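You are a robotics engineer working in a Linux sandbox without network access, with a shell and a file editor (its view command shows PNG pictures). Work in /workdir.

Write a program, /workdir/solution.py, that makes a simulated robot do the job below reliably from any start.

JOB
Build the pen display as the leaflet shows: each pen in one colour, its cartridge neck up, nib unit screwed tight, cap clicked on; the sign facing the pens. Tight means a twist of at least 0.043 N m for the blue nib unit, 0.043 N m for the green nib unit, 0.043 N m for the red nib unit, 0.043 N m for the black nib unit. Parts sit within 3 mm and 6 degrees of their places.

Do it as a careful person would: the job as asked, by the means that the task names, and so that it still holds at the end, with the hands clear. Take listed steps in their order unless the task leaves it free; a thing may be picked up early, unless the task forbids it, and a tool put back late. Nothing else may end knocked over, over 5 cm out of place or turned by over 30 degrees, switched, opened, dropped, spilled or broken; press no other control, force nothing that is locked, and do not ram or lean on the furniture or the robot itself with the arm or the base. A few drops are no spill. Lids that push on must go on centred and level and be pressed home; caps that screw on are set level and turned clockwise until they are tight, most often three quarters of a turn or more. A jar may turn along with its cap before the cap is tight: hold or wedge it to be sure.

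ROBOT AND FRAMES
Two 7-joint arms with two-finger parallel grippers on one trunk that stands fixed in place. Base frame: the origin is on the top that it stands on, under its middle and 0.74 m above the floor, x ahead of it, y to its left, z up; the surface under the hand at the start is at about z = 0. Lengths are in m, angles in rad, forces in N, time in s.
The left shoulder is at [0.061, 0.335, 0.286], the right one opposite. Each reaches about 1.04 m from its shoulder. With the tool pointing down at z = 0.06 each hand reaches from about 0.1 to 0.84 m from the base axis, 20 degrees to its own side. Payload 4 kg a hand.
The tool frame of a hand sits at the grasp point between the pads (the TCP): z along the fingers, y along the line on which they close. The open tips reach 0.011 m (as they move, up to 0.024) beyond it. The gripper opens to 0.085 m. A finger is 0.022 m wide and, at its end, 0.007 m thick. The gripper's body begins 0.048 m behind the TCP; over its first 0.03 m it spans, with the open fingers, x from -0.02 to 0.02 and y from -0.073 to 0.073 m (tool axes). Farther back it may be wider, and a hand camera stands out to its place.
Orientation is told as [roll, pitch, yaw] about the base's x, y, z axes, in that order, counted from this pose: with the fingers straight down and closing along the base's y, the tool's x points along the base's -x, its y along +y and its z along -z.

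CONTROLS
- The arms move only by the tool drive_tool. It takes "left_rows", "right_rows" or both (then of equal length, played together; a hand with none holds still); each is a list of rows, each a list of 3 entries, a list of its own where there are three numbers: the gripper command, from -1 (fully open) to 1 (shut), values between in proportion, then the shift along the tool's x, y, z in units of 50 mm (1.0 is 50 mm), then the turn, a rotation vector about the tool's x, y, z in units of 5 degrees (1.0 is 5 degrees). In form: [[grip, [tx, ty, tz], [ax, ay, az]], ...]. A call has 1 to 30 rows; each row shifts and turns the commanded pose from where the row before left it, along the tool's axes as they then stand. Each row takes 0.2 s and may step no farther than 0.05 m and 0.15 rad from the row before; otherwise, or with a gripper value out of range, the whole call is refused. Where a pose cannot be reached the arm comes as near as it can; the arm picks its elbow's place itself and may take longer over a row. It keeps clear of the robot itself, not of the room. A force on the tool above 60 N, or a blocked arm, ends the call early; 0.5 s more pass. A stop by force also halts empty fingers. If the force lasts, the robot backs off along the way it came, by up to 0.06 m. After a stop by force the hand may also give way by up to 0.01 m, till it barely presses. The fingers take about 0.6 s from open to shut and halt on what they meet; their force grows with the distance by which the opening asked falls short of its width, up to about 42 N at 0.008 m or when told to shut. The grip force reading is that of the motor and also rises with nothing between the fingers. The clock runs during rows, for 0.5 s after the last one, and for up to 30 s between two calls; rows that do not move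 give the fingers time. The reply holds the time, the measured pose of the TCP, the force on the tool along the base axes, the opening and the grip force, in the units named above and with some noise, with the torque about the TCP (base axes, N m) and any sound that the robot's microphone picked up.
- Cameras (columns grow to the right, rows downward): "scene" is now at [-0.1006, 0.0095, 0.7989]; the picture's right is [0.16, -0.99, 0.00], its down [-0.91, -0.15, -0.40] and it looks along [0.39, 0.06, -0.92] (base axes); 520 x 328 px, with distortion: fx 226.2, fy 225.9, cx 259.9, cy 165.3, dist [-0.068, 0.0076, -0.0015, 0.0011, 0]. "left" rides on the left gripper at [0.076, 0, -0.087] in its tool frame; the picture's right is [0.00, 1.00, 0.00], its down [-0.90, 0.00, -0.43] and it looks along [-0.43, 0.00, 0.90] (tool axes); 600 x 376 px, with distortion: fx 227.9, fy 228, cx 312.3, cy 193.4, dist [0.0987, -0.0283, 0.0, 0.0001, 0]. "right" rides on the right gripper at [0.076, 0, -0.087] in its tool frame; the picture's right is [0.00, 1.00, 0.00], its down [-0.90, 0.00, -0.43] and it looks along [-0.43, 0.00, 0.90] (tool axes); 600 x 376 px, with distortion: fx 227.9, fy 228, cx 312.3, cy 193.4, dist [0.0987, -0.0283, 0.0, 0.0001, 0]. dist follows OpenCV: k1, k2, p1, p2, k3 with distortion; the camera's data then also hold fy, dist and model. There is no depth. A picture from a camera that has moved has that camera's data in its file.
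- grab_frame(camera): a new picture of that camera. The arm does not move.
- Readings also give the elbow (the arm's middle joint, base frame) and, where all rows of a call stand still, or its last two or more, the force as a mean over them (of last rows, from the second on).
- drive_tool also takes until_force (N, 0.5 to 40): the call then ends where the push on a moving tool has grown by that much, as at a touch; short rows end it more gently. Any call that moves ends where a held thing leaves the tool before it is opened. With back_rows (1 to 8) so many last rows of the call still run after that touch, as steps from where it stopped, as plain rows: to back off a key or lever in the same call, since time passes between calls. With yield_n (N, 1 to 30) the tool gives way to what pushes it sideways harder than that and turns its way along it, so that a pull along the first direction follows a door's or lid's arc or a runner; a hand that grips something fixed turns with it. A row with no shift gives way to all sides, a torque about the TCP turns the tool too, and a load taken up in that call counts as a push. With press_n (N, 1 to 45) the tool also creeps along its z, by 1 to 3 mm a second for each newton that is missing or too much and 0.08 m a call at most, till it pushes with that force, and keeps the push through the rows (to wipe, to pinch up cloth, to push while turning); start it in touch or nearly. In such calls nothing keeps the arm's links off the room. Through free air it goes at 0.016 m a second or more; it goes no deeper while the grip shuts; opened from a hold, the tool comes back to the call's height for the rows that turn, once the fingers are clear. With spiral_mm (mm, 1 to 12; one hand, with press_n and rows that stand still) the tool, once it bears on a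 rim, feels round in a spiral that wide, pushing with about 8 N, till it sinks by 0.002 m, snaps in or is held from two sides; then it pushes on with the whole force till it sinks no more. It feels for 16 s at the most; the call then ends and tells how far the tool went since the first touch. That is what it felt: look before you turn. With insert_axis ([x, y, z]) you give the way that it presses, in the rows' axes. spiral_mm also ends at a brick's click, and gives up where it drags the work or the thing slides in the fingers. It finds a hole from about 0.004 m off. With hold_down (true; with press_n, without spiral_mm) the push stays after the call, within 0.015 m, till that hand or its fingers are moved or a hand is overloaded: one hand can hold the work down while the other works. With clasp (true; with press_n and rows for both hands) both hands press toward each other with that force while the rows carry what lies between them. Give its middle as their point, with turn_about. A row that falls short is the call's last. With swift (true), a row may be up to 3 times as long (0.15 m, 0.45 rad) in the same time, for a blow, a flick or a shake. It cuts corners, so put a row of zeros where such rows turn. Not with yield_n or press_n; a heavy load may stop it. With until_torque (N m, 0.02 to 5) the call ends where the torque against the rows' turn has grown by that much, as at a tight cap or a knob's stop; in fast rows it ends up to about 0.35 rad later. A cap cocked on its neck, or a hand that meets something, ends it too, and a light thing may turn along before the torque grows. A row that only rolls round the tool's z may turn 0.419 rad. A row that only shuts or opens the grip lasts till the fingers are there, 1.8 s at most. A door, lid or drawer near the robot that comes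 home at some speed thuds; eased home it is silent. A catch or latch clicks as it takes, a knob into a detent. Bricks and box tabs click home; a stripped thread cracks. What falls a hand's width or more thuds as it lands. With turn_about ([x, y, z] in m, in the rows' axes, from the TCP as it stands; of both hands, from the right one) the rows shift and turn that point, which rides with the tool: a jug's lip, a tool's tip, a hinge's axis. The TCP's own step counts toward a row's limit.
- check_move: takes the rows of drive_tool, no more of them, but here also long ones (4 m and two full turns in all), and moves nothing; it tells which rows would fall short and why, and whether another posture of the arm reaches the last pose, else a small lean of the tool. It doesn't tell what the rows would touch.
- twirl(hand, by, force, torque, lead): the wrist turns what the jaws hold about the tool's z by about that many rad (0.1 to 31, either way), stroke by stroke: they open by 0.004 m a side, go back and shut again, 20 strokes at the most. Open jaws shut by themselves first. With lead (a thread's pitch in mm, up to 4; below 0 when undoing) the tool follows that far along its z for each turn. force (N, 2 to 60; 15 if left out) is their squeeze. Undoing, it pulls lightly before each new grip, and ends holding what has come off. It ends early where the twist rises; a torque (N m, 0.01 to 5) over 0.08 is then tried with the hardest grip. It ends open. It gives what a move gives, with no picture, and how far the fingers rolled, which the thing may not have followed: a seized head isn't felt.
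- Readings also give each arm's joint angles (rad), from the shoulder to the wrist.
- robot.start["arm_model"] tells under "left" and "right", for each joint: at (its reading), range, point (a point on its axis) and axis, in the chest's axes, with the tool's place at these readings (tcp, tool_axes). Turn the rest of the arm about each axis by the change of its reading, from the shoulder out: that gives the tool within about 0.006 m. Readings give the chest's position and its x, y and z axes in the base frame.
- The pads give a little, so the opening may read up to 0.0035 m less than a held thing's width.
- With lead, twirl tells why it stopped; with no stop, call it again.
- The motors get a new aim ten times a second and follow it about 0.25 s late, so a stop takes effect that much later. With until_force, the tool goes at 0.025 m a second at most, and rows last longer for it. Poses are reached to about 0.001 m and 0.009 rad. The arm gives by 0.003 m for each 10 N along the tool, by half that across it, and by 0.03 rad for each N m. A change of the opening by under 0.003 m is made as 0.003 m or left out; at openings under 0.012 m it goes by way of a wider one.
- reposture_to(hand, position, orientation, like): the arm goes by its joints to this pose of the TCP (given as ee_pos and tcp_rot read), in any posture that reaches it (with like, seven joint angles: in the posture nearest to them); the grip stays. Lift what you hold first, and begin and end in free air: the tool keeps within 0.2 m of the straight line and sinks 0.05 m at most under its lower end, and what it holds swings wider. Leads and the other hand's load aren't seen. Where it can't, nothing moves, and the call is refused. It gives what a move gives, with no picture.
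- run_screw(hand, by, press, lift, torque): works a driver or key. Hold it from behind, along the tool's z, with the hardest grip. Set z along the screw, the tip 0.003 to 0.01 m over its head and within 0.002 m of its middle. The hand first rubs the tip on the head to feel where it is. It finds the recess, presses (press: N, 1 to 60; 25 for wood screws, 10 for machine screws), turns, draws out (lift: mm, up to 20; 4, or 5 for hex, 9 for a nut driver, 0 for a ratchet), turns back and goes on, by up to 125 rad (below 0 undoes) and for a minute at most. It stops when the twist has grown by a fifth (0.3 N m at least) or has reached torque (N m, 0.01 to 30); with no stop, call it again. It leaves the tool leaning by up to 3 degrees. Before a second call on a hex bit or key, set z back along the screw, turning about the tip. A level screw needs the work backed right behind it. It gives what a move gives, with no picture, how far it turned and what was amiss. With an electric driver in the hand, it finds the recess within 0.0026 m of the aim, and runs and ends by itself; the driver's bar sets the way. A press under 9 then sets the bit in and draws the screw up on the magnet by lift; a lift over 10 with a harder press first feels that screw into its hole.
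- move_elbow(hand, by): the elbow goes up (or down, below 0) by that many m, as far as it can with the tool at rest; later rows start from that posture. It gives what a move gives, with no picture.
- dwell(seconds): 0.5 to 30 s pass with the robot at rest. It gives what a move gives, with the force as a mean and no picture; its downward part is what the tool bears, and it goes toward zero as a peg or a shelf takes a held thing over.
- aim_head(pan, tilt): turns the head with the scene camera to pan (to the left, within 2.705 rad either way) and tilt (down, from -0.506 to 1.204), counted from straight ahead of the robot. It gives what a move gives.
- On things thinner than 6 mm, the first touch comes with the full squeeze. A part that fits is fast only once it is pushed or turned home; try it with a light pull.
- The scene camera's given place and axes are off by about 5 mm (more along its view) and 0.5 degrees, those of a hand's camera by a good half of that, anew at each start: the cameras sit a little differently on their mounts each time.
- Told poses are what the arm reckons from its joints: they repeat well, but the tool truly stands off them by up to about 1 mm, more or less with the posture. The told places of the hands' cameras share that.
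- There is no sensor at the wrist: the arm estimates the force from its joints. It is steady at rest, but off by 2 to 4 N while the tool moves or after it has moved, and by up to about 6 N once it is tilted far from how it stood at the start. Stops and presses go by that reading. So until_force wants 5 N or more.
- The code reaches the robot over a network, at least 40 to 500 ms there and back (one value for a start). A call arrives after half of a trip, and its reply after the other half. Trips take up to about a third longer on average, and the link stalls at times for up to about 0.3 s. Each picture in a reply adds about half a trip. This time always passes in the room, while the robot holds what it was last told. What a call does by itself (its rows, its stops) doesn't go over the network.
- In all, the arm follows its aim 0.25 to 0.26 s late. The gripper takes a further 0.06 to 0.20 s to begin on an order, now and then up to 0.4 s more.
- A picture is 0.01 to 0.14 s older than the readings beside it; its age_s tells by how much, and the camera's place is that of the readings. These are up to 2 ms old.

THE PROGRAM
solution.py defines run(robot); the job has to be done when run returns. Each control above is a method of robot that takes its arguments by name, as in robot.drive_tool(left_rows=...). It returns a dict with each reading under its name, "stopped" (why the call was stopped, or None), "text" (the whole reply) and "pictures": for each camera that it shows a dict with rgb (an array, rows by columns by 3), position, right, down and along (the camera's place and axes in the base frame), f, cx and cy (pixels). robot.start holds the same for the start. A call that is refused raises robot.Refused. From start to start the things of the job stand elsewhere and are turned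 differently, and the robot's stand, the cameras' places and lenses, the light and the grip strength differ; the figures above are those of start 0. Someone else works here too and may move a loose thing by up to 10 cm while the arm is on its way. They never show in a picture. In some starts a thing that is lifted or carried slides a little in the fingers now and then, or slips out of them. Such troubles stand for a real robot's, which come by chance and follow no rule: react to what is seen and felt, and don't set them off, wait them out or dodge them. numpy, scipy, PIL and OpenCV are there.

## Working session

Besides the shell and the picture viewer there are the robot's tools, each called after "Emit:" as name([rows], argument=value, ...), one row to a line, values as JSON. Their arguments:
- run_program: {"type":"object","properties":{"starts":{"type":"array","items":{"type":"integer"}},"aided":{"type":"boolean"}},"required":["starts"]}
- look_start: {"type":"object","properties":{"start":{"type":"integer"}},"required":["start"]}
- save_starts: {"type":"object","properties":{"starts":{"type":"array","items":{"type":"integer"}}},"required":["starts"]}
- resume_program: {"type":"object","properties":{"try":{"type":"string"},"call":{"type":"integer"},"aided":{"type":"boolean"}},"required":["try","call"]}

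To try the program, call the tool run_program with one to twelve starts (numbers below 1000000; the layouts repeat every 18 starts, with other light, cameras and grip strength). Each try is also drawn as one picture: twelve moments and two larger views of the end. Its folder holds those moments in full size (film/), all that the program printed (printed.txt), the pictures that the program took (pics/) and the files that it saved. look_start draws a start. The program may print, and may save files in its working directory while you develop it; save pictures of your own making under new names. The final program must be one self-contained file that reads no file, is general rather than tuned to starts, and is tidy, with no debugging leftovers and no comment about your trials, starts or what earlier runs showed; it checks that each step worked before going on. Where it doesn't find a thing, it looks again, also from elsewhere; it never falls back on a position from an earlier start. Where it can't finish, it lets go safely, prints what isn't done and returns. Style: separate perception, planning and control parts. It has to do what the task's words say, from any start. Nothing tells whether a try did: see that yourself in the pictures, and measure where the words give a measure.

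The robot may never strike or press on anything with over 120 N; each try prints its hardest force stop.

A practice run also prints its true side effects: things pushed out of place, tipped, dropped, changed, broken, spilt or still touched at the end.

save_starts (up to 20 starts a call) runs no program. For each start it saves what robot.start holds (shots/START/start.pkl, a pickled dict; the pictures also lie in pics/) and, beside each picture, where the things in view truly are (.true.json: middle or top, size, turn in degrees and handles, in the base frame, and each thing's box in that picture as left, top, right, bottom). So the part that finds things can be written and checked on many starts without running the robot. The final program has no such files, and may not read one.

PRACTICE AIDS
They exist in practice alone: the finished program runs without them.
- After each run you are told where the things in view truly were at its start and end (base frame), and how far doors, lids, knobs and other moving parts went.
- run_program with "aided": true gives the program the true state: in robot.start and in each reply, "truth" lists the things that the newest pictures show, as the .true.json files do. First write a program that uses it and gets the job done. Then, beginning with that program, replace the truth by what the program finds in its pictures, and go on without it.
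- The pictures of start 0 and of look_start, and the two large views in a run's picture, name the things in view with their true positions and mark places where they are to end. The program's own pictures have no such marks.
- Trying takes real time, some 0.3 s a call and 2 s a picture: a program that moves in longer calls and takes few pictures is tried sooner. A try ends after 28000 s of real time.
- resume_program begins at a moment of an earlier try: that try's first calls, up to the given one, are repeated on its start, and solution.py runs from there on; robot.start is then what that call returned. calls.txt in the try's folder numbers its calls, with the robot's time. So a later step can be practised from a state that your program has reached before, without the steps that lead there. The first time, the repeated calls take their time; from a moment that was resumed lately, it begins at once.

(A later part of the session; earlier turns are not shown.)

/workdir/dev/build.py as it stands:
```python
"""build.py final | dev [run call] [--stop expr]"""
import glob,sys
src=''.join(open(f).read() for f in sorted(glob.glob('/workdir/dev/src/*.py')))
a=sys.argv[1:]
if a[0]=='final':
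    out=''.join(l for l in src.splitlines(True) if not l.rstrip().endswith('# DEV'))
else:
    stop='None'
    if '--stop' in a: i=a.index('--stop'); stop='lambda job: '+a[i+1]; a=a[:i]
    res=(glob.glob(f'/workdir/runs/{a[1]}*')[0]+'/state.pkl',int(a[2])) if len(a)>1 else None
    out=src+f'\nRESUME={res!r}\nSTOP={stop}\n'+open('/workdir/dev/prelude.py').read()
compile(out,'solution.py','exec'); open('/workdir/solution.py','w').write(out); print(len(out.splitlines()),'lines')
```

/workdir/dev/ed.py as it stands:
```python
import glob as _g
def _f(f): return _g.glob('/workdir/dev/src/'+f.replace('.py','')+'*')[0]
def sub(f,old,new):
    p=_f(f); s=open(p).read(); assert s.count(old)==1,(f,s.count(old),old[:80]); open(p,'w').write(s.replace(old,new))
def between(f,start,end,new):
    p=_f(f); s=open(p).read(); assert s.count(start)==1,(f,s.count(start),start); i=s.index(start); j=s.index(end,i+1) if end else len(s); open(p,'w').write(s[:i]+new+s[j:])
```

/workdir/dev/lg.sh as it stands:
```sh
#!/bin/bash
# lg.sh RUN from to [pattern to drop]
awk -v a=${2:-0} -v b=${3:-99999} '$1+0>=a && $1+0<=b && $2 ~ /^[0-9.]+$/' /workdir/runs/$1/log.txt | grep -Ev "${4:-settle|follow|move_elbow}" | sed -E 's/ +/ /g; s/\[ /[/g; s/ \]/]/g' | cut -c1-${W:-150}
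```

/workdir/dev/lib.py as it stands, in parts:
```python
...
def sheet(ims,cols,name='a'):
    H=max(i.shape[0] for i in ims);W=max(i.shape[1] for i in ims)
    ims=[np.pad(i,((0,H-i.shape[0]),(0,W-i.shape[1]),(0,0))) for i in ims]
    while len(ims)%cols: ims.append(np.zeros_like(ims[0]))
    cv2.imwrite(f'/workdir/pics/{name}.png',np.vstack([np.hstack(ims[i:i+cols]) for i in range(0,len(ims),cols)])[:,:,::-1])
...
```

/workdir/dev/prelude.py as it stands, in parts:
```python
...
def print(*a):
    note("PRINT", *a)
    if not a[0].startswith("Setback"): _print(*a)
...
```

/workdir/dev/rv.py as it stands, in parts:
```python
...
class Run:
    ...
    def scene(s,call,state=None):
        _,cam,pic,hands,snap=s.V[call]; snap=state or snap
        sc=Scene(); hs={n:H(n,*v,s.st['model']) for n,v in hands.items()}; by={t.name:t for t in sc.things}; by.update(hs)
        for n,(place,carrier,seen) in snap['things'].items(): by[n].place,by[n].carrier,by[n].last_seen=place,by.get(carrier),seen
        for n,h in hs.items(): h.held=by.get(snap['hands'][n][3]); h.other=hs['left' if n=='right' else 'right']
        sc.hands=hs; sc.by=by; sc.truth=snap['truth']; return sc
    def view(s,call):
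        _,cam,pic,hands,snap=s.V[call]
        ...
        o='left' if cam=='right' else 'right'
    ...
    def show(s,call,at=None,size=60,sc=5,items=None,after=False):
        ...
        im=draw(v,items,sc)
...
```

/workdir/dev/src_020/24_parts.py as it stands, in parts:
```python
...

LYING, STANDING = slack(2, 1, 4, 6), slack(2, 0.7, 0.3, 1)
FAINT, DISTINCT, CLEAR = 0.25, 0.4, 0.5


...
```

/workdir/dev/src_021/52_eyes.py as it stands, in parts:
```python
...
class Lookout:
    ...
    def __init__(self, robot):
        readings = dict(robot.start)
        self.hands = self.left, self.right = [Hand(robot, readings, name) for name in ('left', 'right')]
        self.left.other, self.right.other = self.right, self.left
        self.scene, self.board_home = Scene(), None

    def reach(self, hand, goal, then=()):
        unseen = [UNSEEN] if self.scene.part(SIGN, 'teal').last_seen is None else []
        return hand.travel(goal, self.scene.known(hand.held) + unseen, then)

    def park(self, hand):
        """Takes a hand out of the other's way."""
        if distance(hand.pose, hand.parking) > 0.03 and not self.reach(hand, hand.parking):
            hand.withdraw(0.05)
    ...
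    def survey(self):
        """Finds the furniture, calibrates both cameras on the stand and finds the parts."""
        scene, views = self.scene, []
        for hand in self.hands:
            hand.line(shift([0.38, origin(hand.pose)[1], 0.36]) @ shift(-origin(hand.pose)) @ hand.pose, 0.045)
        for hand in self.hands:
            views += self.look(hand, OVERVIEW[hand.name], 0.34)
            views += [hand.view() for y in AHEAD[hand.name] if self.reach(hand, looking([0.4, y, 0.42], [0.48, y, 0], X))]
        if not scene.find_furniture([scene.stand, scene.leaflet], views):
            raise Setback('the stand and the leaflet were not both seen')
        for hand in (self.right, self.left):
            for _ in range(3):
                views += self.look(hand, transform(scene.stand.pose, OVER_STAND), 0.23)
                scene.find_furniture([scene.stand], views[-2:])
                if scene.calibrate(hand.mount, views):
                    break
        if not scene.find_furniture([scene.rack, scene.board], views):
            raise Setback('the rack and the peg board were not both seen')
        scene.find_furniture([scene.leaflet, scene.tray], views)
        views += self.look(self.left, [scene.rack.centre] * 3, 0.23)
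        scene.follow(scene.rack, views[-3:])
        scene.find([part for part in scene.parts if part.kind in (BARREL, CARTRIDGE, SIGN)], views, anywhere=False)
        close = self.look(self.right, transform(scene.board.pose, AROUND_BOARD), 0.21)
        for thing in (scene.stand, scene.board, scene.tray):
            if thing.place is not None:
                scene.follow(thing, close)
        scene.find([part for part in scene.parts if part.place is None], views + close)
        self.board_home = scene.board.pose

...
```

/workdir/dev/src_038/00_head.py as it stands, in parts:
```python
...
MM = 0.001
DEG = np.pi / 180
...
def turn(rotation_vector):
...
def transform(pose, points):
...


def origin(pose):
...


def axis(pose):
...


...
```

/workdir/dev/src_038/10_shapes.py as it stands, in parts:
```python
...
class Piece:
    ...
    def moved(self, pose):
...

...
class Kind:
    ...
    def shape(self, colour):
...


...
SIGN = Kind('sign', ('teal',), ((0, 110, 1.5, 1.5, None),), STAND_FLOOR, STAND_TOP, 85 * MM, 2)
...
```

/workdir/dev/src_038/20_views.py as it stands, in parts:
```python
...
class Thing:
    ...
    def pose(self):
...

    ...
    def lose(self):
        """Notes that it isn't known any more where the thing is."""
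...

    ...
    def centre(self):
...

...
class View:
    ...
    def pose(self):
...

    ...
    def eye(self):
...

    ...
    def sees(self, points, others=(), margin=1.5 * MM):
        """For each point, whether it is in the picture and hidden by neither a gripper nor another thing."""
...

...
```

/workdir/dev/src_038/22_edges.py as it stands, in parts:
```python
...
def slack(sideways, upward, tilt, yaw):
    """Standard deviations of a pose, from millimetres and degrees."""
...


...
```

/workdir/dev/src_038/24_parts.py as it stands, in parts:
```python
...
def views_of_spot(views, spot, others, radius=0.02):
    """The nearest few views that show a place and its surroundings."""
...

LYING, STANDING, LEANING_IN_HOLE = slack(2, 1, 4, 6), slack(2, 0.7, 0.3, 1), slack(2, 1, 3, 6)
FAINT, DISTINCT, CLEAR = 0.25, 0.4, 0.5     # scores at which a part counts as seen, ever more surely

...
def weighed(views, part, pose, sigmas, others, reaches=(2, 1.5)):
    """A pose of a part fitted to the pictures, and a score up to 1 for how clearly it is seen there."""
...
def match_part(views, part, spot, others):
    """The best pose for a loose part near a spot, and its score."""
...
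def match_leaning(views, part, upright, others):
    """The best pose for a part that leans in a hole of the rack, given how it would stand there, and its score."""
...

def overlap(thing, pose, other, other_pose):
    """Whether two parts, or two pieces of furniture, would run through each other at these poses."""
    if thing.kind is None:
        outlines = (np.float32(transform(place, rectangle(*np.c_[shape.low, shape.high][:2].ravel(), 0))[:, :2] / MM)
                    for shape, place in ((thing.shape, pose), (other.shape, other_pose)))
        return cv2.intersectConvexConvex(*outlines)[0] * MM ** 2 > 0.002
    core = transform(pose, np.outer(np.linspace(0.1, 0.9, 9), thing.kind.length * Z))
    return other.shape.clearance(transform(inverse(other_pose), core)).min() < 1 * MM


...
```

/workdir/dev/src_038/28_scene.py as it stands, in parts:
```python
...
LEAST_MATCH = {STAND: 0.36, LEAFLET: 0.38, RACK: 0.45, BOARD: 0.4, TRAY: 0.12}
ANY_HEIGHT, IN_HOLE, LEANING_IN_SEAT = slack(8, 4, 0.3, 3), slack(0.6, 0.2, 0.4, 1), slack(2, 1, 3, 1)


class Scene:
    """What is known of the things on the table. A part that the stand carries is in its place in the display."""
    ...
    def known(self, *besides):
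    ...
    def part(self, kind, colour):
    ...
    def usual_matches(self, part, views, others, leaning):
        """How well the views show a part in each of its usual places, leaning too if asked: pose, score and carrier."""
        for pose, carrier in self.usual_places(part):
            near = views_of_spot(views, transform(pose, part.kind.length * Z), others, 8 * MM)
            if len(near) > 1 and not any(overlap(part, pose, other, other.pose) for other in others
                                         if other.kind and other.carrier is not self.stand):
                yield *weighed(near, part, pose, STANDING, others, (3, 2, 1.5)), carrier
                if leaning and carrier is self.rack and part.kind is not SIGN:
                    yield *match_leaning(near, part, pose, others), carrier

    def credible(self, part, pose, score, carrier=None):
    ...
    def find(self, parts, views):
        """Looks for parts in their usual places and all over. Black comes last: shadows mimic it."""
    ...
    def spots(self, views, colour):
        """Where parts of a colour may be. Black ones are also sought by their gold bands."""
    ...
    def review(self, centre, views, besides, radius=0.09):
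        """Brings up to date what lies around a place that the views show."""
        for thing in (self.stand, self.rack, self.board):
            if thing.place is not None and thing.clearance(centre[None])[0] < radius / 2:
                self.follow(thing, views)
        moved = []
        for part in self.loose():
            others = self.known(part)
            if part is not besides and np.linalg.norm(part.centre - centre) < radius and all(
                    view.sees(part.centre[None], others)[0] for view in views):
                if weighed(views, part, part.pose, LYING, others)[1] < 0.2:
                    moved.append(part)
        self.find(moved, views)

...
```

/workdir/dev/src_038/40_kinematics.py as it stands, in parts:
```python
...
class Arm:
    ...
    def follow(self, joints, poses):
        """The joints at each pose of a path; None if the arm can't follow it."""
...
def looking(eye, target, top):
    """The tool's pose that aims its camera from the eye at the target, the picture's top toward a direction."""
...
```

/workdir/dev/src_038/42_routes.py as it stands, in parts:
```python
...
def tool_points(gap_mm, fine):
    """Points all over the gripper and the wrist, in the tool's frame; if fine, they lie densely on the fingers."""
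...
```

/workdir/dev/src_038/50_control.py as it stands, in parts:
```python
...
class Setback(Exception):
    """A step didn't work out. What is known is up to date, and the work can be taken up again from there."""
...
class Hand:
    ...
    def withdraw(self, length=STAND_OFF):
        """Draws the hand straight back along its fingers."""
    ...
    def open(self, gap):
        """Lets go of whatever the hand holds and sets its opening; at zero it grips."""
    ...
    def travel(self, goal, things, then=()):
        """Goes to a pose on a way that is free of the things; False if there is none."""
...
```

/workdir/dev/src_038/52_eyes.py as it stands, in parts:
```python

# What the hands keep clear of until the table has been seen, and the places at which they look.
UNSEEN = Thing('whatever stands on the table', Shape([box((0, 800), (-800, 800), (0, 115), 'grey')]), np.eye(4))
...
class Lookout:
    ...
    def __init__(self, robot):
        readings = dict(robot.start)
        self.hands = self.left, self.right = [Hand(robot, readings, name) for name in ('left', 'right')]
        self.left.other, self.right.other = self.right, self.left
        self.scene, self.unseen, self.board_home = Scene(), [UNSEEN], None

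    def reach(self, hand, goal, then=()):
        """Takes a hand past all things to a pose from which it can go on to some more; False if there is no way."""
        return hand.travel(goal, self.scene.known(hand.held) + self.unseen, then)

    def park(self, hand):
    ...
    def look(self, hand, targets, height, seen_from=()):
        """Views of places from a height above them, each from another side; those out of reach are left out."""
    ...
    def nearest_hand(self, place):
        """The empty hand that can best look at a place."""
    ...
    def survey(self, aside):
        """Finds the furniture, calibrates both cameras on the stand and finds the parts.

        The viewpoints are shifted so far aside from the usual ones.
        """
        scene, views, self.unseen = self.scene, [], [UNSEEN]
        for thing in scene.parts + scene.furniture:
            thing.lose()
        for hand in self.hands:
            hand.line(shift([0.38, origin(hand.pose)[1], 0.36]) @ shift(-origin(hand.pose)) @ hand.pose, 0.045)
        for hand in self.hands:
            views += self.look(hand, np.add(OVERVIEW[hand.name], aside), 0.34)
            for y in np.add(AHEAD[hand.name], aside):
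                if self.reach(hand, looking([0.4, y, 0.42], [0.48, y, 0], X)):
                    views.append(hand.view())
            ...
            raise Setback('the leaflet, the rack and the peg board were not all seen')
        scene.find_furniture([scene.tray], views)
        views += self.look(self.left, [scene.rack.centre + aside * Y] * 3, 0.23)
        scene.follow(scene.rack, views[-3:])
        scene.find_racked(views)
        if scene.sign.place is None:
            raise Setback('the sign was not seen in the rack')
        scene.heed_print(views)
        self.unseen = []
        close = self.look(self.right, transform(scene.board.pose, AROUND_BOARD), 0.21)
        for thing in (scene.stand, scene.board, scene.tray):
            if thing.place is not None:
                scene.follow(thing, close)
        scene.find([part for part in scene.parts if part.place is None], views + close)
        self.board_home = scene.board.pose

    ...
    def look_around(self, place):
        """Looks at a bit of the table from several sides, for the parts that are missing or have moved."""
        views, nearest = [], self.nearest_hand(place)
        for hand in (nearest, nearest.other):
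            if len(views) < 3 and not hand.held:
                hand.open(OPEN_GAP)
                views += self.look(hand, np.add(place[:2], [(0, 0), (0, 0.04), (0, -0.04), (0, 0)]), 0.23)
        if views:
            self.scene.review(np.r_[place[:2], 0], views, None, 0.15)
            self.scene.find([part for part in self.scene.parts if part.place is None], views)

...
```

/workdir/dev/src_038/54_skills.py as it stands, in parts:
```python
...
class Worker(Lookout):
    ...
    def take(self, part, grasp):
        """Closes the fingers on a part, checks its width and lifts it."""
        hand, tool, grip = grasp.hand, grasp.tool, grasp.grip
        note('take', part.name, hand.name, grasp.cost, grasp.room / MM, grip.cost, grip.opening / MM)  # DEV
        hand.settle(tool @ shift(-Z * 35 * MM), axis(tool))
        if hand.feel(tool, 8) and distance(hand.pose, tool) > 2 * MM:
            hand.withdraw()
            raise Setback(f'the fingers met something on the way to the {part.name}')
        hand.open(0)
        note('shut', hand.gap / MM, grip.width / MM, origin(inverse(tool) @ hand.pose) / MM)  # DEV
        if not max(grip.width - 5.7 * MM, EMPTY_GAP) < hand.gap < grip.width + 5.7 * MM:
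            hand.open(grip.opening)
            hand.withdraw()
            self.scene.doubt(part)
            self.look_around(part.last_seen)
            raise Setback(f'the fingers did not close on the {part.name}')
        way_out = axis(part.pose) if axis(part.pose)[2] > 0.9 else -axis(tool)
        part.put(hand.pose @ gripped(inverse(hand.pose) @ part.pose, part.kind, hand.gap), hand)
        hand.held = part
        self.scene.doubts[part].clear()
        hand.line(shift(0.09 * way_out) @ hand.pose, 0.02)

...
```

```bash
cd /workdir; W=150 dev/lg.sh 038_start225 0 620 "move_elbow|settle|follow|found|furniture|==|take|shut|confirm"; for r in runs/038_*; do echo $r $(grep "own view" $r/log.txt | sed -E 's/.*own view [-0-9.]+ \[ *([-0-9.]+) +([-0-9.]+) *\].*/\2/' | awk '{printf "%.1f ", $1}'); done
```

```text
 91 120.9 calibrate 6 6 [-1.06 3.99 2.84] [-0.02 -0.02 0.17]
 91 120.9 calibrate 6 6 [-1.11 3.98 2.83] [-0.02 -0.01 0.15]
 111 152.8 calibrate 7 7 [2.91 1.57 -0.35] [-0.01 -0.04 -0.04]
 111 152.8 calibrate 7 7 [2.93 1.55 -0.35] [-0.02 -0.04 -0.03]
 124 176.7 print 0.31
 178 276.6 inspect red barrel 0.70 d[1.83 0.2 -0.55] r[0.03 0.78 0.03] at [331.6 30.19 290.53] tilt 45
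 182 280.9 inspect2 0.70 d[-0. 0.62 -0.] r[0.01 0. -0.] d[0.55 0. 1.39] r[0. -0.18 0.]
 188 287.4 hover left [-1.1 -0.46 0.25]
 188 287.4 own view 0.73 [-0.09 1.68] d[-1.76 -0.09 0.65] r[0.25 -1.14 0.03]
 193 294.8 lowered red barrel [0.25 -0.09 0.25] 16.80
 214 319.5 inspect blue barrel 0.78 d[3.61 0.4 0.16] r[0.04 0.69 0.04] at [331.84 30.21 290.42] tilt 45
 218 323.7 inspect2 0.72 d[-0. 1.2 -0.] r[-0.57 -0. 0.] d[0.19 0. 0.58] r[0. -0.34 0.01]
 224 331.4 hover left [0.07 0.24 -0.52]
 224 331.4 own view 0.63 [0.35 2.29] d[-2.63 0.25 1.42] r[-0.07 -0.79 0.07]
 229 339.1 lowered blue barrel [0.21 0.1 0.01] 17.10
 250 363.7 inspect green barrel 0.74 d[2.48 -0.54 -0.43] r[0.15 1.17 -0.03] at [332.62 31.14 290.81] tilt 45
 254 368.1 inspect2 0.72 d[-0. 0.57 -0.] r[-0.19 0. 0.] d[1.11 0. 0.48] r[-0. -0.18 -0.05]
 260 374.7 hover left [0.25 0.02 0.21]
 260 374.7 own view 0.56 [0.08 1.98] d[-2.03 0.04 0.64] r[0.29 -1.23 0.05]
 265 381.6 lowered green barrel [0.07 0.22 0.08] 16.80
 286 406.4 inspect black barrel 0.70 d[0.66 -1.05 -0.75] r[0.23 -0.28 -0.07] at [329.98 32.04 290.09] tilt 45
 290 410.6 inspect2 0.68 d[0. 1.11 -0.] r[-0.34 0. -0.] d[0.9 0. 1.41] r[0. 0.03 -0.05]
 296 417.4 hover left [-0.37 -0.25 0.19]
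 296 417.4 own view 0.80 [0.58 0.44] d[-0.63 0.45 0.55] r[-0.33 -0.45 0.09]
 301 424.0 lowered black barrel [0.07 -0.03 0.66] 16.80
 315 439.0 seated blue barrel 0.74 [0.04 0.37 0.53] 0.26
 315 439.0 seated green barrel 0.67 [-1.77 -0.57 1.06] 1.17
 315 439.0 seated red barrel 0.72 [0.49 -0.17 0.6] 0.33
 315 439.0 seated black barrel 0.73 [-0.2 0.04 0.44] 0.16
 335 463.1 inspect green cartridge 0.73 d[0.21 -0.31 0.58] r[0.04 0.01 -0.03] at [321.99 25.54 284.24] tilt 46
 339 467.3 inspect2 0.60 d[-0. -1.03 -0.01] r[0.78 0. -0.17] d[0.15 0. -0.13] r[0.02 -0.02 0.09]
 345 474.6 barrel 0.84 [-0.18 -0.65 -0.03]
 345 474.6 hover left [-0.5 -1.35 -0.26]
 345 474.6 own view 0.65 [-0.51 3.67] d[-3.14 -0.42 0.25] r[0.87 -0.52 -0.04]
 351 482.2 inspect green cartridge 0.73 d[-0.92 -0.27 0.07] r[0.03 -0.2 -0.01] at [322.25 26.03 284.1] tilt 46
 355 486.5 inspect2 0.57 d[-0. -1. -0.02] r[1.4 0. -0.3] d[0.16 0. -0.48] r[0.04 -0.02 0.2]
 361 493.8 barrel 0.76 [-0.05 -0.61 -0.]
 361 493.8 hover left [-0.24 0.12 -0.15]
 361 493.8 own view 0.66 [-0.81 3.97] d[-3.39 -0.67 0.23] r[0.8 -0.38 -0.03]
 367 501.3 inspect green cartridge 0.75 d[-0.93 -0.29 0.02] r[0.05 0.06 -0.02] at [322.08 25.58 284.56] tilt 46
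 371 505.6 inspect2 0.60 d[-0. -0.36 -0.01] r[0.86 0. -0.19] d[0.11 0. -0.15] r[0.02 -0.05 0.1]
 377 512.0 barrel 0.74 [-0. -0.48 -0.02]
 377 512.0 hover left [-0.04 0.11 0.02]
 377 512.0 own view 0.67 [-0.6 3.48] d[-3.01 -0.5 0.31] r[0.65 -0.38 -0.03]
 382 517.2 lowered green cartridge [0. 0. 0.] [0.08 -0.55 59.3]
 385 525.0 lowered green cartridge [1.2 0. 0.] [0.78 -0.15 1.6]
 391 530.5 barrel 0.73 [-0.33 -0.41 -0.]
 391 530.5 hover left [0.04 0.41 0.19]
 397 537.5 pressed green cartridge -1.27
 417 562.6 inspect red cartridge 0.72 d[1.8 -0.32 1.12] r[0.04 0.01 -0.03] at [323.73 25.06 284.55] tilt 46
 421 566.8 inspect2 0.61 d[-0. 0.75 -0.] r[-0.17 0. 0.04] d[0.01 0. -0.43] r[-0. -0.07 -0.02]
 427 573.2 barrel 0.85 [-0.05 -0.69 -0.03]
 427 573.2 hover left [0.44 -0.98 -0.01]
 427 573.2 own view 0.82 [0.31 2.68] d[-2.31 0.23 0.14] r[0.22 -0.26 -0.01]
 432 583.1 lowered red cartridge [0. 0. 0.] [0.91 1.38 -0.34]
 438 587.9 barrel 0.82 [-0.74 -0.84 0.]
 438 587.9 hover left [-1.14 0.01 0.18]
 444 595.0 pressed red cartridge -1.37
 466 622.0 inspect black cartridge 0.70 d[0.94 -0.38 0.71] r[0.06 -0.42 0.09] at [324.36 25.89 285.31] tilt 46
 470 626.2 inspect2 0.59 d[-0. -0.03 -0.] r[0.57 0. -0.12] d[0.61 0. -0.4] r[0.03 0.19 0.13]
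 476 633.4 barrel 0.73 [-0.65 -0.37 -0.02]
 476 633.4 hover left [-0.63 -0.9 -0.11]
 476 633.4 own view 0.84 [-0.21 3.79] d[-3.31 -0.19 0.28] r[0.61 -0.19 -0.03]
 485 644.0 inspect black cartridge 0.70 d[-0.44 -0.43 -0.44] r[0.05 -0.23 -0.03] at [322.3 26.34 285.73] tilt 46
 489 648.2 inspect2 0.58 d[-0. 0.05 -0.] r[0.59 0. -0.12] d[0.9 0. -0.19] r[0.01 0.36 0.03]
 495 654.9 barrel 0.68 [-0.75 -0.41 -0.]
 495 654.9 hover left [0.1 -0.04 0.05]
 495 654.9 own view 0.83 [-0.11 2.82] d[-2.52 -0.11 0.37] r[0.6 -0.23 -0.02]
 500 659.8 lowered black cartridge [0. 0. 0.] [0.29 -0.53 60.05]
 503 662.8 lowered black cartridge [1.2 0. 0.] [0.99 -0.73 59.75]
 506 665.9 lowered black cartridge [-1.2 0. 0.] [-0.71 -1.13 59.95]
 509 669.0 lowered black cartridge [0. 1.2 0.] [-0.01 0.77 59.75]
 512 672.1 lowered black cartridge [-0. -1.2 0.] [-0.11 -2.03 59.75]
 513 673.0 PRINT Setback: the black cartridge did not go in.
 522 684.3 inspect black cartridge 0.56 d[-2.31 -0.41 -5.02] r[0.06 -1.05 -0.03] at [320.73 28.9 287.82] tilt 45
 526 689.1 inspect2 0.49 d[-0. -0.7 -0.01] r[1.03 0. -0.19] d[-0.53 0. -1.2] r[0.04 -0.23 0.2]
 526 689.1 PRINT Setback: there was no way to the place of the black cartridge.
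 529 693.6 ! right reposture_to []
 532 700.1 ! left reposture_to []
 538 708.6 inspect black cartridge 0.78 d[0.93 -0.42 6.3] r[0.06 -0.01 -0.03] at [324.35 21.55 279.84] tilt 46
 542 712.8 inspect2 0.62 d[-0. -0.07 -0.01] r[0.78 0. -0.15] d[0.13 0. 0.07] r[0.03 -0.03 0.15]
 548 720.2 barrel 0.66 [-0.41 -0.39 -0.03]
 548 720.2 hover left [0.33 0.16 0.1]
 548 720.2 own view 0.83 [-0.18 3.37] d[-2.97 -0.16 0.28] r[0.61 -0.01 -0.03]
 556 729.6 inspect black cartridge 0.68 d[-0.46 -0.41 0.4] r[0.04 -0.09 -0.02] at [323.3 24.62 285.34] tilt 46
 560 733.9 inspect2 0.57 d[-0. 0.3 -0.] r[0.26 0. -0.05] d[0.43 0. -0.58] r[-0.01 0.16 -0.05]
 566 740.7 barrel 0.63 [-0.46 -0.35 -0.01]
 566 740.7 hover left [-0.19 -0.16 -0.15]
 566 740.7 own view 0.83 [-0.36 2.22] d[-2.02 -0.31 0.35] r[0.6 -0.01 -0.03]
 571 750.5 lowered black cartridge [0. 0. 0.] [0.24 -1.04 0.67]
 577 755.1 barrel 0.76 [-0.39 -0.36 -0.01]
 577 755.1 hover left [0.23 0.46 0.09]
 583 762.2 pressed black cartridge -1.19
 604 785.4 inspect blue cartridge 0.80 d[2.23 0.03 0.41] r[-0.01 0.82 -0.01] at [325.57 25.35 282.85] tilt 46
 608 789.6 inspect2 0.65 d[-0. 0.99 -0.01] r[-1.03 0. 0.22] d[-0.19 0. -0.7] r[-0.05 -0.13 -0.21]
 614 796.4 barrel 0.86 [0.22 -0.52 -0.03]
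 614 796.4 hover left [0.21 -0.92 -0.36]
 614 796.4 own view 0.74 [1.11 2.56] d[-2.2 0.86 0.17] r[-0.74 -0.48 0.05]
 619 806.1 lowered blue cartridge [0. 0. 0.] [0.27 -0.11 0.75]
runs/038_start208 0.5 -3.7 0.8 0.5 0.7 1.1 0.3 0.2 1.0 1.3 0.2 1.8 0.0 -0.2 -1.6 -0.0 -1.5 1.0 1.0
runs/038_start209 0.5 0.2 0.3 0.1 0.0 -1.3 -0.4 0.8 -0.6 -0.0 0.1 0.6 -0.3 0.1 -0.4 -1.8 0.9 1.1
runs/038_start210 0.1 0.7 0.1 -0.1 1.1 0.5 -0.4 -1.6 -0.2 -2.3 1.6 -0.7 -1.5 -0.1 0.4 -1.1 0.3 1.6
runs/038_start211 1.1 0.7 0.3 2.8 -0.1 1.9 1.4 0.5 2.0 1.2 2.4 -0.3 0.1 -0.6 -0.0 -0.1 1.9 0.8
runs/038_start212 0.7 2.0 -3.0 1.1 2.2 1.0 1.9 3.1 2.4 2.7 2.7 2.4 1.2 1.9 0.4 0.5 0.8 -0.5 1.6 2.7
runs/038_start213 0.2 1.2 -0.3 -1.6 0.2 0.2 -0.3 -0.0 0.2 1.7 0.0 2.4 -0.5 -0.7 -0.9 -1.8 2.2 0.1
runs/038_start214 1.6 0.8 0.4 1.9 0.9 0.6 -0.5 1.6 0.9 1.1 1.5 0.6 0.2 -0.1 0.6 0.1 2.2 2.6
runs/038_start215 1.2 1.8 2.9 2.0 -2.9 2.1 1.6 1.3 2.1 1.5 1.1 2.6 -0.1 -0.3 0.8 1.0 0.2 0.3 0.9
runs/038_start216 0.8 -2.3 0.7 2.5 1.2 3.5 4.0 5.6 1.4 0.8 0.7 -0.4 1.3 1.3 1.0 0.1 0.1 -0.7 0.0 -0.8 -2.2
runs/038_start217 2.1 0.2 1.6 1.9 3.2 0.7 3.1 2.6 2.9 3.2 2.5 1.4 1.4 1.8 -2.3 -0.1 0.8 0.6 -0.7 -0.2 1.2
runs/038_start224 1.8 0.4 0.7 2.3 1.4 0.9 1.6 1.9 0.4 1.1 1.1 1.3 -0.7 -0.3 0.3 0.2 1.7 2.6
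runs/038_start225 1.7 2.3 2.0 0.4 3.7 4.0 3.5 2.7 3.8 2.8 3.4 2.2 2.6 3.4 2.9 2.7 0.8 2.8 1.8 0.9 0.9 1.2 1.4 1.9
```

```bash
cd /workdir; export OMP_NUM_THREADS=1 OPENBLAS_NUM_THREADS=1; W=170 dev/lg.sh 038_start212 560 573 xx; grep -E "^(56[5-9]|57[0-2]|67[5-8]|69[1-4]|79[3-6]|80[8-9]|81[01]) " runs/038_start212/calls.txt | tr '\n' ';'; cat > /tmp/v.py <<'EOF'
exec(open('/workdir/dev/rv.py').read().split("if __name__")[0])
r=Run('038_start212')
ims=[]
for c in (565,671,686,789,804):
    ims.append(r.show(c,'red nib unit',size=110,sc=3))
    S=r.scene(c); h=S.hands['right']; print(c, origin(h.pose)/MM, axis(h.pose), h.pose[:3,1], h.joints)
sheet(ims,3)
EOF
python /tmp/v.py
```

```text
 565 797.0 follow peg board 0.96 [0.61 -0.46 -0.25]
 565 797.0 confirm red nib unit 2 0.63 True at [410.63 -495.96 18.25] tilt 102
 566 797.0 take red nib unit right 0.76 4.00 0.75 33.20
 567 798.6 settle [-0.17 0.01 1.28] [0.15 -0.2 -0.2]
 568 799.5 settle [0.11 1.1 -0.74] [0.14 -0.15 -0.09]
 569 800.4 settle [0.52 -0.87 0.05] [-0.19 0.44 -0.1]
 570 801.2 settle [-0.41 0.09 0.04] [0.15 -0.2 0.43]
 572 806.0 PRINT Setback: the fingers met something on the way to the red nib unit.
 572 806.0 == blue nib unit 1
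565 797.1 s grab_frame;566 797.7 s check_move;567 798.6 s drive_tool;568 799.5 s drive_tool;569 800.4 s drive_tool;570 801.2 s drive_tool;571 804.4 s drive_tool;572 806.0 s drive_tool;675 1030.9 s drive_tool;676 1031.7 s drive_tool;677 1035.0 s drive_tool;678 1036.5 s drive_tool;691 1051.0 s drive_tool;692 1051.8 s drive_tool;693 1055.0 s drive_tool;694 1056.4 s drive_tool;793 1277.6 s drive_tool;794 1278.5 s drive_tool;795 1281.7 s drive_tool;796 1283.8 s drive_tool;808 1297.5 s drive_tool;809 1298.3 s drive_tool;810 1302.0 s drive_tool;811 1303.3 s drive_tool;565 [ 386.  -500.3  115. ] [ 0.03  0.01 -1.  ] [ 0.17 -0.98  0.  ] [-0.74  0.43 -0.32  2.06  0.19  0.65  0.48]
671 [ 385.3 -501.   116.4] [ 0.06  0.   -1.  ] [-0.17  0.98 -0.01] [-0.04  0.44  0.63  2.11 -0.47  0.68 -1.98]
686 [ 358.2 -505.   113.8] [ 0.28  0.05 -0.96] [-0.18  0.98 -0.  ] [-0.41  0.33  0.4   2.33 -0.83  0.49 -1.44]
789 [ 402.3 -496.5  117.3] [-0.2  -0.04 -0.98] [ 0.18 -0.98  0.  ] [-0.43  0.54 -0.09  1.83  0.18  0.95  0.41]
804 [ 386.5 -524.8  114.1] [ 0.04  0.27 -0.96] [ 0.14 -0.96 -0.26] [-0.93  0.55 -0.28  1.89 -0.12  0.86  0.9 ]
```

View /workdir/pics/a.png

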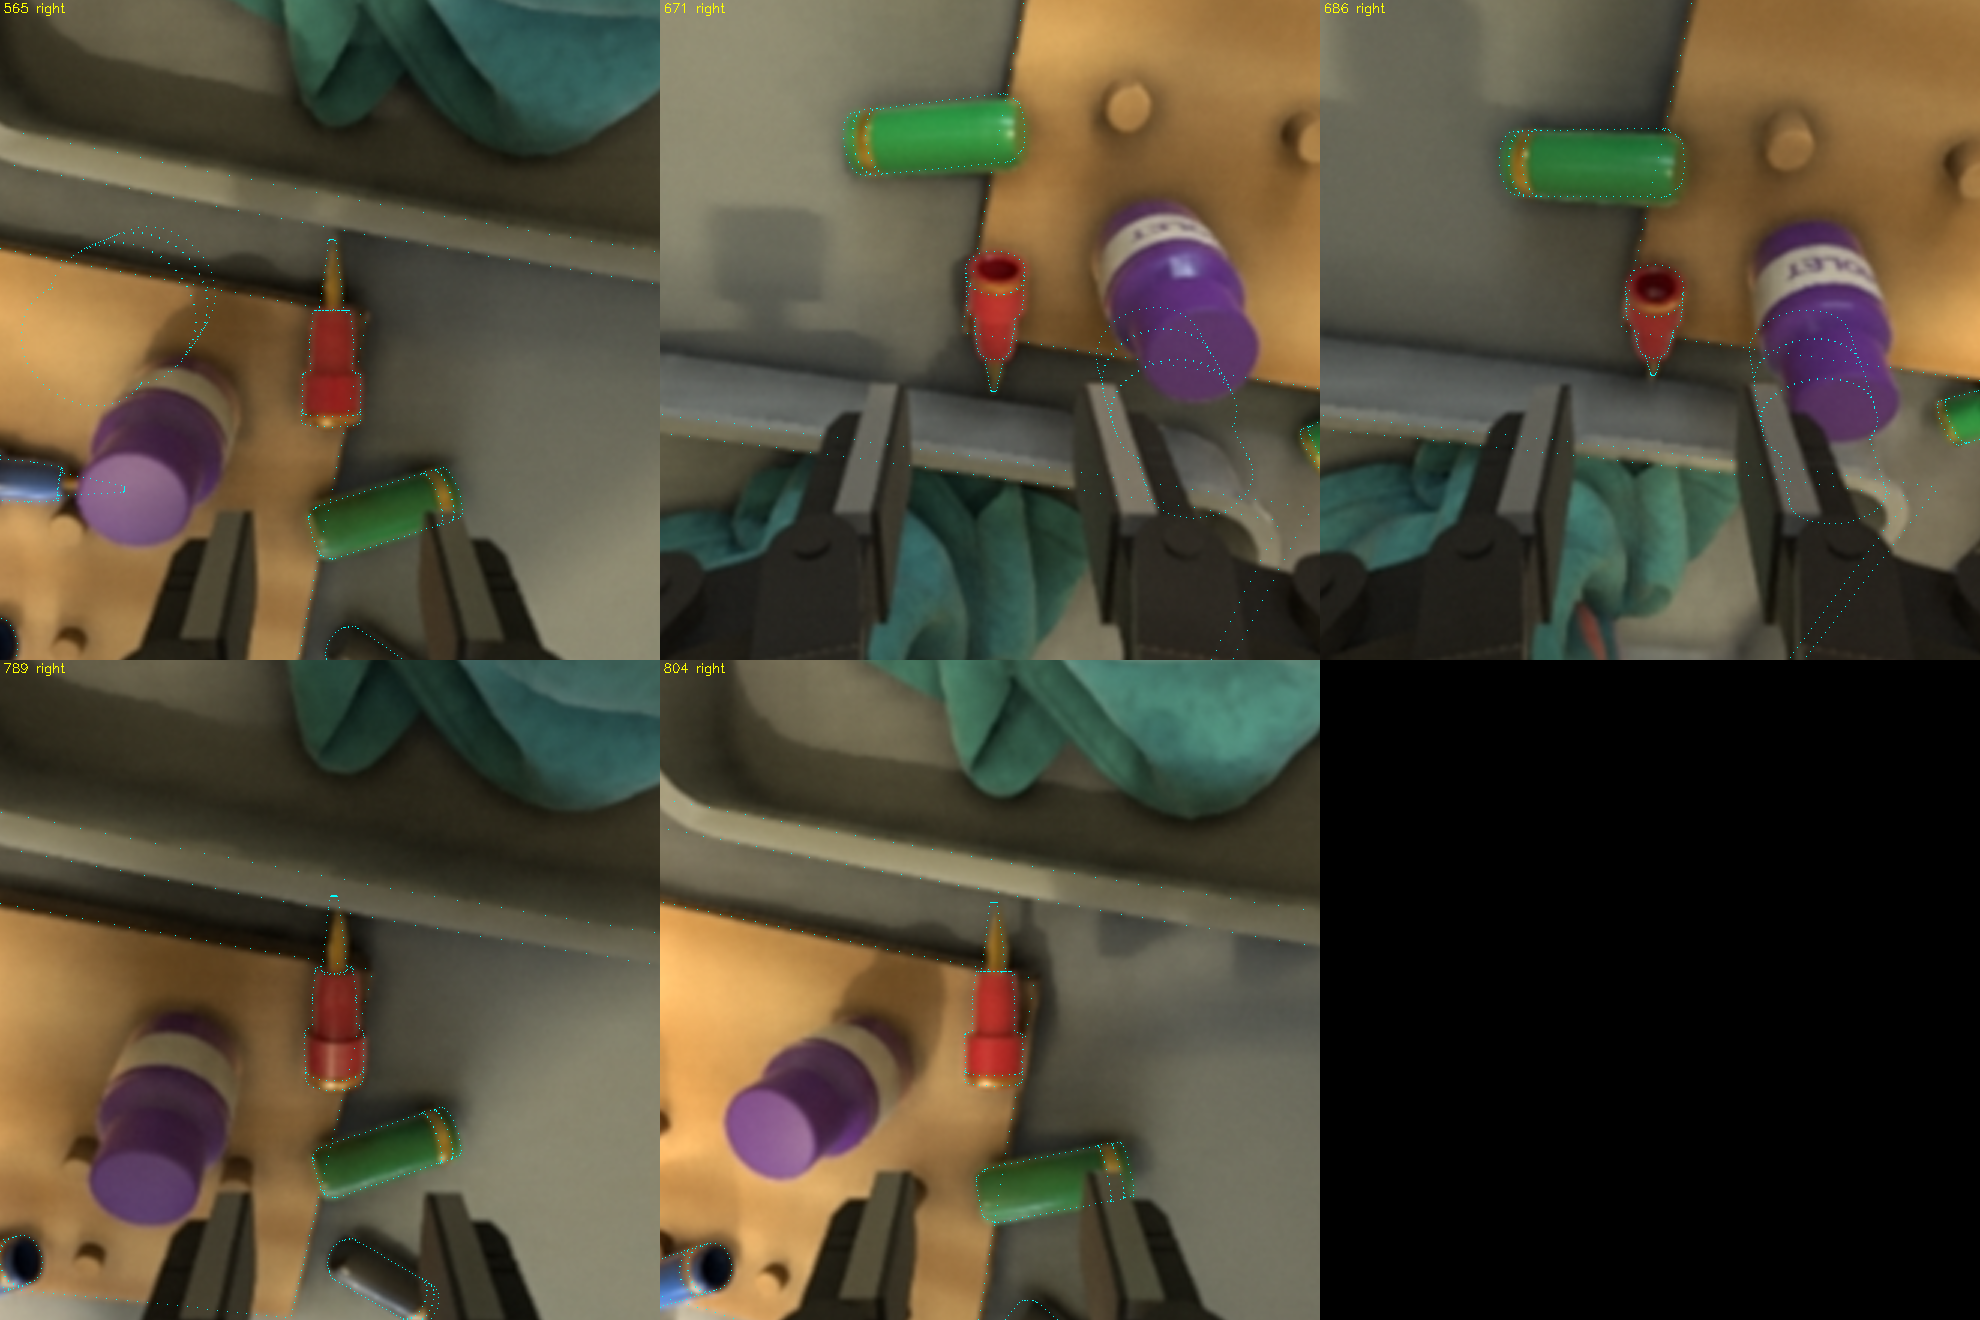

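```bash
cd /workdir; export OMP_NUM_THREADS=1 OPENBLAS_NUM_THREADS=1; grep purple runs/038_start212/log.txt | cut -c1-130 | head; cat > /tmp/v.py <<'EOF'
exec(open('/workdir/dev/rv.py').read().split("if __name__")[0])
r=Run('038_start212')
ks=sorted(r.V)
for c in (565,580,671,686,708,789,804):
    cs=ks[ks.index(c)-1:ks.index(c)+1]; vs=[r.view(k) for k in cs]; S=r.scene(c); p=S.by['purple ink bottle']; others=S.known(p)
    if p.place is not None:
        print(cs, p.centre/MM, [v.sees(p.centre[None],others)[0] for v in vs], weighed(vs,p,p.pose,LYING,others)[1])
    else: print(cs,'lost',p.last_seen/MM)
    for spot in S.spots(vs,'purple')[:3] if p.lose() is None else ():
        near=views_of_spot(vs,spot,others)
        m=match_part(near,p,spot,others) if len(near)>1 else None
        print('    ',spot/MM,len(near), m and (round(m[1],2), transform(m[0],p.shape.centre)/MM))
EOF
python /tmp/v.py
```

```text
 150  221.8 found purple ink bottle 0.47 at [ 412.61 -444.16   40.91] tilt 0
1345 2209.0 == purple ink bottle 1
1362 2233.6 found purple ink bottle 0.71 at [ 377.8  -455.     41.48] tilt 0
1362 2233.6 == purple ink bottle 2
1371 2248.3 confirm purple ink bottle 2 0.70 True at [ 377.56 -454.74   41.56] tilt 0
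1372 2248.3 take purple ink bottle right 0.01 4.00 0.00 40.00
1379 2258.9 == purple ink bottle 3
1385 2267.8 inspect purple ink bottle 0.69 d[-0.67  0.77 -1.01] r[-0.25 -0.42 -0.02] at [328.43 -22.74 281.91] tilt 45
1400 2287.6 lowered purple ink bottle [0.31 0.02 1.4 ] 25.60
1482 2398.6 seated purple ink bottle 0.72 [1.69 0.   1.04] 2.38
[561, 565] [ 412.61 -444.16   40.91] [np.False_, np.True_] -0.11361402438792834
     [ 381. -459.   44.] 0 None
     [ 777. -489.   28.] 0 None
     [ 285. -810.   35.] 0 None
[576, 580] [ 412.61 -444.16   40.91] [np.True_, np.False_] -0.03462881350259936
     [ 372. -453.   44.] 1 None
     [ 312. -426.    7.] 0 None
     [ 330. -438.   44.] 0 None
[667, 671] [ 412.61 -444.16   40.91] [np.False_, np.False_] 0.07694207053385721
     [ 408. -426.    7.] 0 None
     [ 384. -453.   35.] 2 (0.73, array([ 377.48, -455.1 ,   41.05]))
     [ 348. -408.   21.] 2 (0.18, array([ 355.11, -423.32,   27.94]))
[682, 686] [ 412.61 -444.16   40.91] [np.False_, np.False_] -0.012105285201769485
     [ 381. -459.   35.] 0 None
     [ 552. -162.   56.] 0 None
     [ 771. -489.   28.] 0 None
[704, 708] [ 412.61 -444.16   40.91] [np.True_, np.True_] -0.08076783163271925
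     [ 345. -471.    7.] 0 None
     [ 453. -348.   44.] 0 None
     [ 417. -324.    7.] 0 None
[785, 789] lost [ 412.61 -444.16   40.91]
     [ 366. -453.   35.] 1 None
     [ 384. -456.   56.] 1 None
     [   0. -534.    7.] 0 None
[800, 804] lost [ 412.61 -444.16   40.91]
     [ 378. -456.   44.] 2 (0.65, array([ 377.25, -455.78,   40.96]))
     [ 348. -471.   21.] 1 None
     [ 342. -414.   14.] 2 (0.16, array([ 355.95, -434.77,   30.36]))
```

```bash
cd /workdir; export OMP_NUM_THREADS=1 OPENBLAS_NUM_THREADS=1; cat > /tmp/fix.py <<'EOF'
exec(open('/workdir/dev/ed.py').read())
sub('24_parts', '''LYING, STANDING, LEANING_IN_HOLE = slack(2, 1, 4, 6), slack(2, 0.7, 0.3, 1), slack(2, 1, 3, 6)
''', '''LYING, STANDING = slack(2, 1, 4, 6), slack(2, 0.7, 0.3, 1)
LEANING_IN_HOLE, LEANING_IN_SEAT = slack(2, 1, 3, 6), slack(2, 1, 3, 1)
''')
sub('28_scene', '''ANY_HEIGHT, IN_HOLE, LEANING_IN_SEAT = slack(8, 4, 0.3, 3), slack(0.6, 0.2, 0.4, 1), slack(2, 1, 3, 1)
''', '''ANY_HEIGHT, IN_HOLE = slack(8, 4, 0.3, 3), slack(0.6, 0.2, 0.4, 1)
''')
sub('24_parts', '''def overlap(thing, pose, other, other_pose):''', '''def match_in_slot(views, sign, upright, others):
    """The best pose for the sign where it leans in a slot, given how it would stand there, and its score."""
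    return max((weighed(views, sign, upright @ turn(Y * lean * DEG), LEANING_IN_SEAT, others, (6, 4, 2.5, 1.5, 1.5))
                for lean in (0, 4, -4)), key=lambda match: match[1])


def overlap(thing, pose, other, other_pose):''')
sub('28_scene', '''                if leaning and carrier is self.rack and part.kind is not SIGN:
                    yield *match_leaning(near, part, pose, others), carrier
''', '''                if leaning and part.kind is SIGN:
                    yield *match_in_slot(near, part, pose, others), carrier
                elif leaning and carrier is self.rack:
                    yield *match_leaning(near, part, pose, others), carrier
''')
sub('28_scene', '''            if part is not besides and np.linalg.norm(part.centre - centre) < radius and all(
                    view.sees(part.centre[None], others)[0] for view in views):
                if weighed(views, part, part.pose, LYING, others)[1] < 0.2:
                    moved.append(part)
''', '''            if part is not besides and np.linalg.norm(part.centre - centre) < radius:
                clear = [view for view in views if view.sees(part.centre[None], others)[0]]
                if len(clear) >= min(len(views), 2) and weighed(clear, part, part.pose, LYING, others)[1] < 0.2:
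                    moved.append(part)
''')
sub('54_skills', '''            hand.withdraw()
            raise Setback(f'the fingers met something on the way to the {part.name}')
''', '''            hand.withdraw()
            self.look_around(part.centre)
            raise Setback(f'the fingers met something on the way to the {part.name}')
''')
sub('52_eyes', '''# What the hands keep clear of until the table has been seen, and the places at which they look.''',
 '''# What the hands keep clear of while they don't know where things are, and the places at which they look.''')
sub('52_eyes', '''        self.scene, self.unseen, self.board_home = Scene(), [UNSEEN], None

    def reach(self, hand, goal, then=()):
        """Takes a hand past all things to a pose from which it can go on to some more; False if there is no way."""
        return hand.travel(goal, self.scene.known(hand.held) + self.unseen, then)
''', '''        self.scene, self.board_home = Scene(), None

    def reach(self, hand, goal, then=()):
        """Takes a hand past all things to a pose from which it can go on to some more; False if there is no way.

        As long as it isn't known where the sign stands, the hand stays above its height everywhere.
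        """
        return hand.travel(goal, self.scene.known(hand.held) + [UNSEEN] * (self.scene.sign.place is None), then)
''')
sub('52_eyes', '''        scene, views, self.unseen = self.scene, [], [UNSEEN]
''', '''        scene, views = self.scene, []
''')
sub('52_eyes', '''        self.unseen = []
''', '')
sub('52_eyes', '''        views, nearest = [], self.nearest_hand(place)
''', '''        views, nearest, height = [], self.nearest_hand(place), 0.27 if self.scene.sign.place is None else 0.23
''')
sub('52_eyes', '''(0, -0.04), (0, 0)]), 0.23)''', '''(0, -0.04), (0, 0)]), height)''')
EOF
python /tmp/fix.py; python dev/build.py dev >/dev/null; awk 'length>120 && !/# DEV/' dev/src/*; grep -n unseen dev/src/*; cat > /tmp/v.py <<'EOF'
exec(open('/workdir/dev/rv.py').read().split("if __name__")[0])
note=lambda *a: print('   ',*a) if a[0]=='found' else None
for name,c0 in (('038_start217',1608),('038_start216',1530)):
    r=Run(name)
    ks=[k for k in r.V if k>c0]
    for i in range(0,16,4):
        cs=ks[i:i+4]; S=r.scene(cs[-1]); vs=[r.view(c) for c in cs]; S.follow(S.rack,vs); print(cs); S.find([S.sign],vs)
        if S.sign.place is not None: print('      facing', S.sign.pose[:3,0])
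    # lowest finger point for look poses
    for hgt in (0.23,0.27):
      for lean in (0.02,0.07,0.14):
        tool=looking(np.array([lean,0,hgt]),np.zeros(3),X); print(hgt,lean,transform(tool,tool_points(85,False))[:,2].min())
    print([round(r.view(k).eye[2],3) for k in sorted(r.V)[:32]])
EOF
python /tmp/v.py
```

```text
[1613, 1620, 1624, 1628]
    found teal sign 0.7038039313203032 
      facing [-1.   -0.    0.03]
[1632, 1636, 1640, 1644]
[1648, 1652, 1656, 1661]
    found teal sign 0.6648968481152973 
      facing [-0.99  0.   -0.13]
[1665, 1669, 1673, 1677]
    found teal sign 0.6931573901157424 
      facing [-1.    0.01 -0.09]
0.23 0.02 0.10757328272277877
0.23 0.07 0.11999274986568903
0.23 0.14 0.13897485274284097
0.27 0.02 0.14698022101006347
0.27 0.07 0.15710476036754703
0.27 0.14 0.1740801997096924
[np.float64(0.338), np.float64(0.338), np.float64(0.339), np.float64(0.339), np.float64(0.339), np.float64(0.418), np.float64(0.418), np.float64(0.343), np.float64(0.342), np.float64(0.342), np.float64(0.343), np.float64(0.343), np.float64(0.342), np.float64(0.423), np.float64(0.421), np.float64(0.282), np.float64(0.281), np.float64(0.282), np.float64(0.282), np.float64(0.278), np.float64(0.278), np.float64(0.279), np.float64(0.23), np.float64(0.292), np.float64(0.241), np.float64(0.291), np.float64(0.213), np.float64(0.262), np.float64(0.212), np.float64(0.213), np.float64(0.213), np.float64(0.213)]
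[1535, 1539, 1543, 1547]
    found teal sign 0.8042464448547666 
      facing [-1.   -0.    0.08]
[1551, 1555, 1559, 1563]
    found teal sign 0.819831920904904 
      facing [-1.    0.    0.08]
[1567, 1571, 1575, 1579]
    found teal sign 0.7197660986004105 
      facing [-1.    0.    0.07]
[1583, 1587, 1591, 1595]
0.23 0.02 0.10757328272277877
0.23 0.07 0.11999274986568903
0.23 0.14 0.13897485274284097
0.27 0.02 0.14698022101006347
0.27 0.07 0.15710476036754703
0.27 0.14 0.1740801997096924
[np.float64(0.34), np.float64(0.34), np.float64(0.339), np.float64(0.339), np.float64(0.339), np.float64(0.421), np.float64(0.42), np.float64(0.334), np.float64(0.335), np.float64(0.334), np.float64(0.334), np.float64(0.335), np.float64(0.334), np.float64(0.413), np.float64(0.415), np.float64(0.274), np.float64(0.275), np.float64(0.275), np.float64(0.275), np.float64(0.281), np.float64(0.279), np.float64(0.279), np.float64(0.228), np.float64(0.24), np.float64(0.24), np.float64(0.241), np.float64(0.203), np.float64(0.204), np.float64(0.207), np.float64(0.204), np.float64(0.205), np.float64(0.205)]
```

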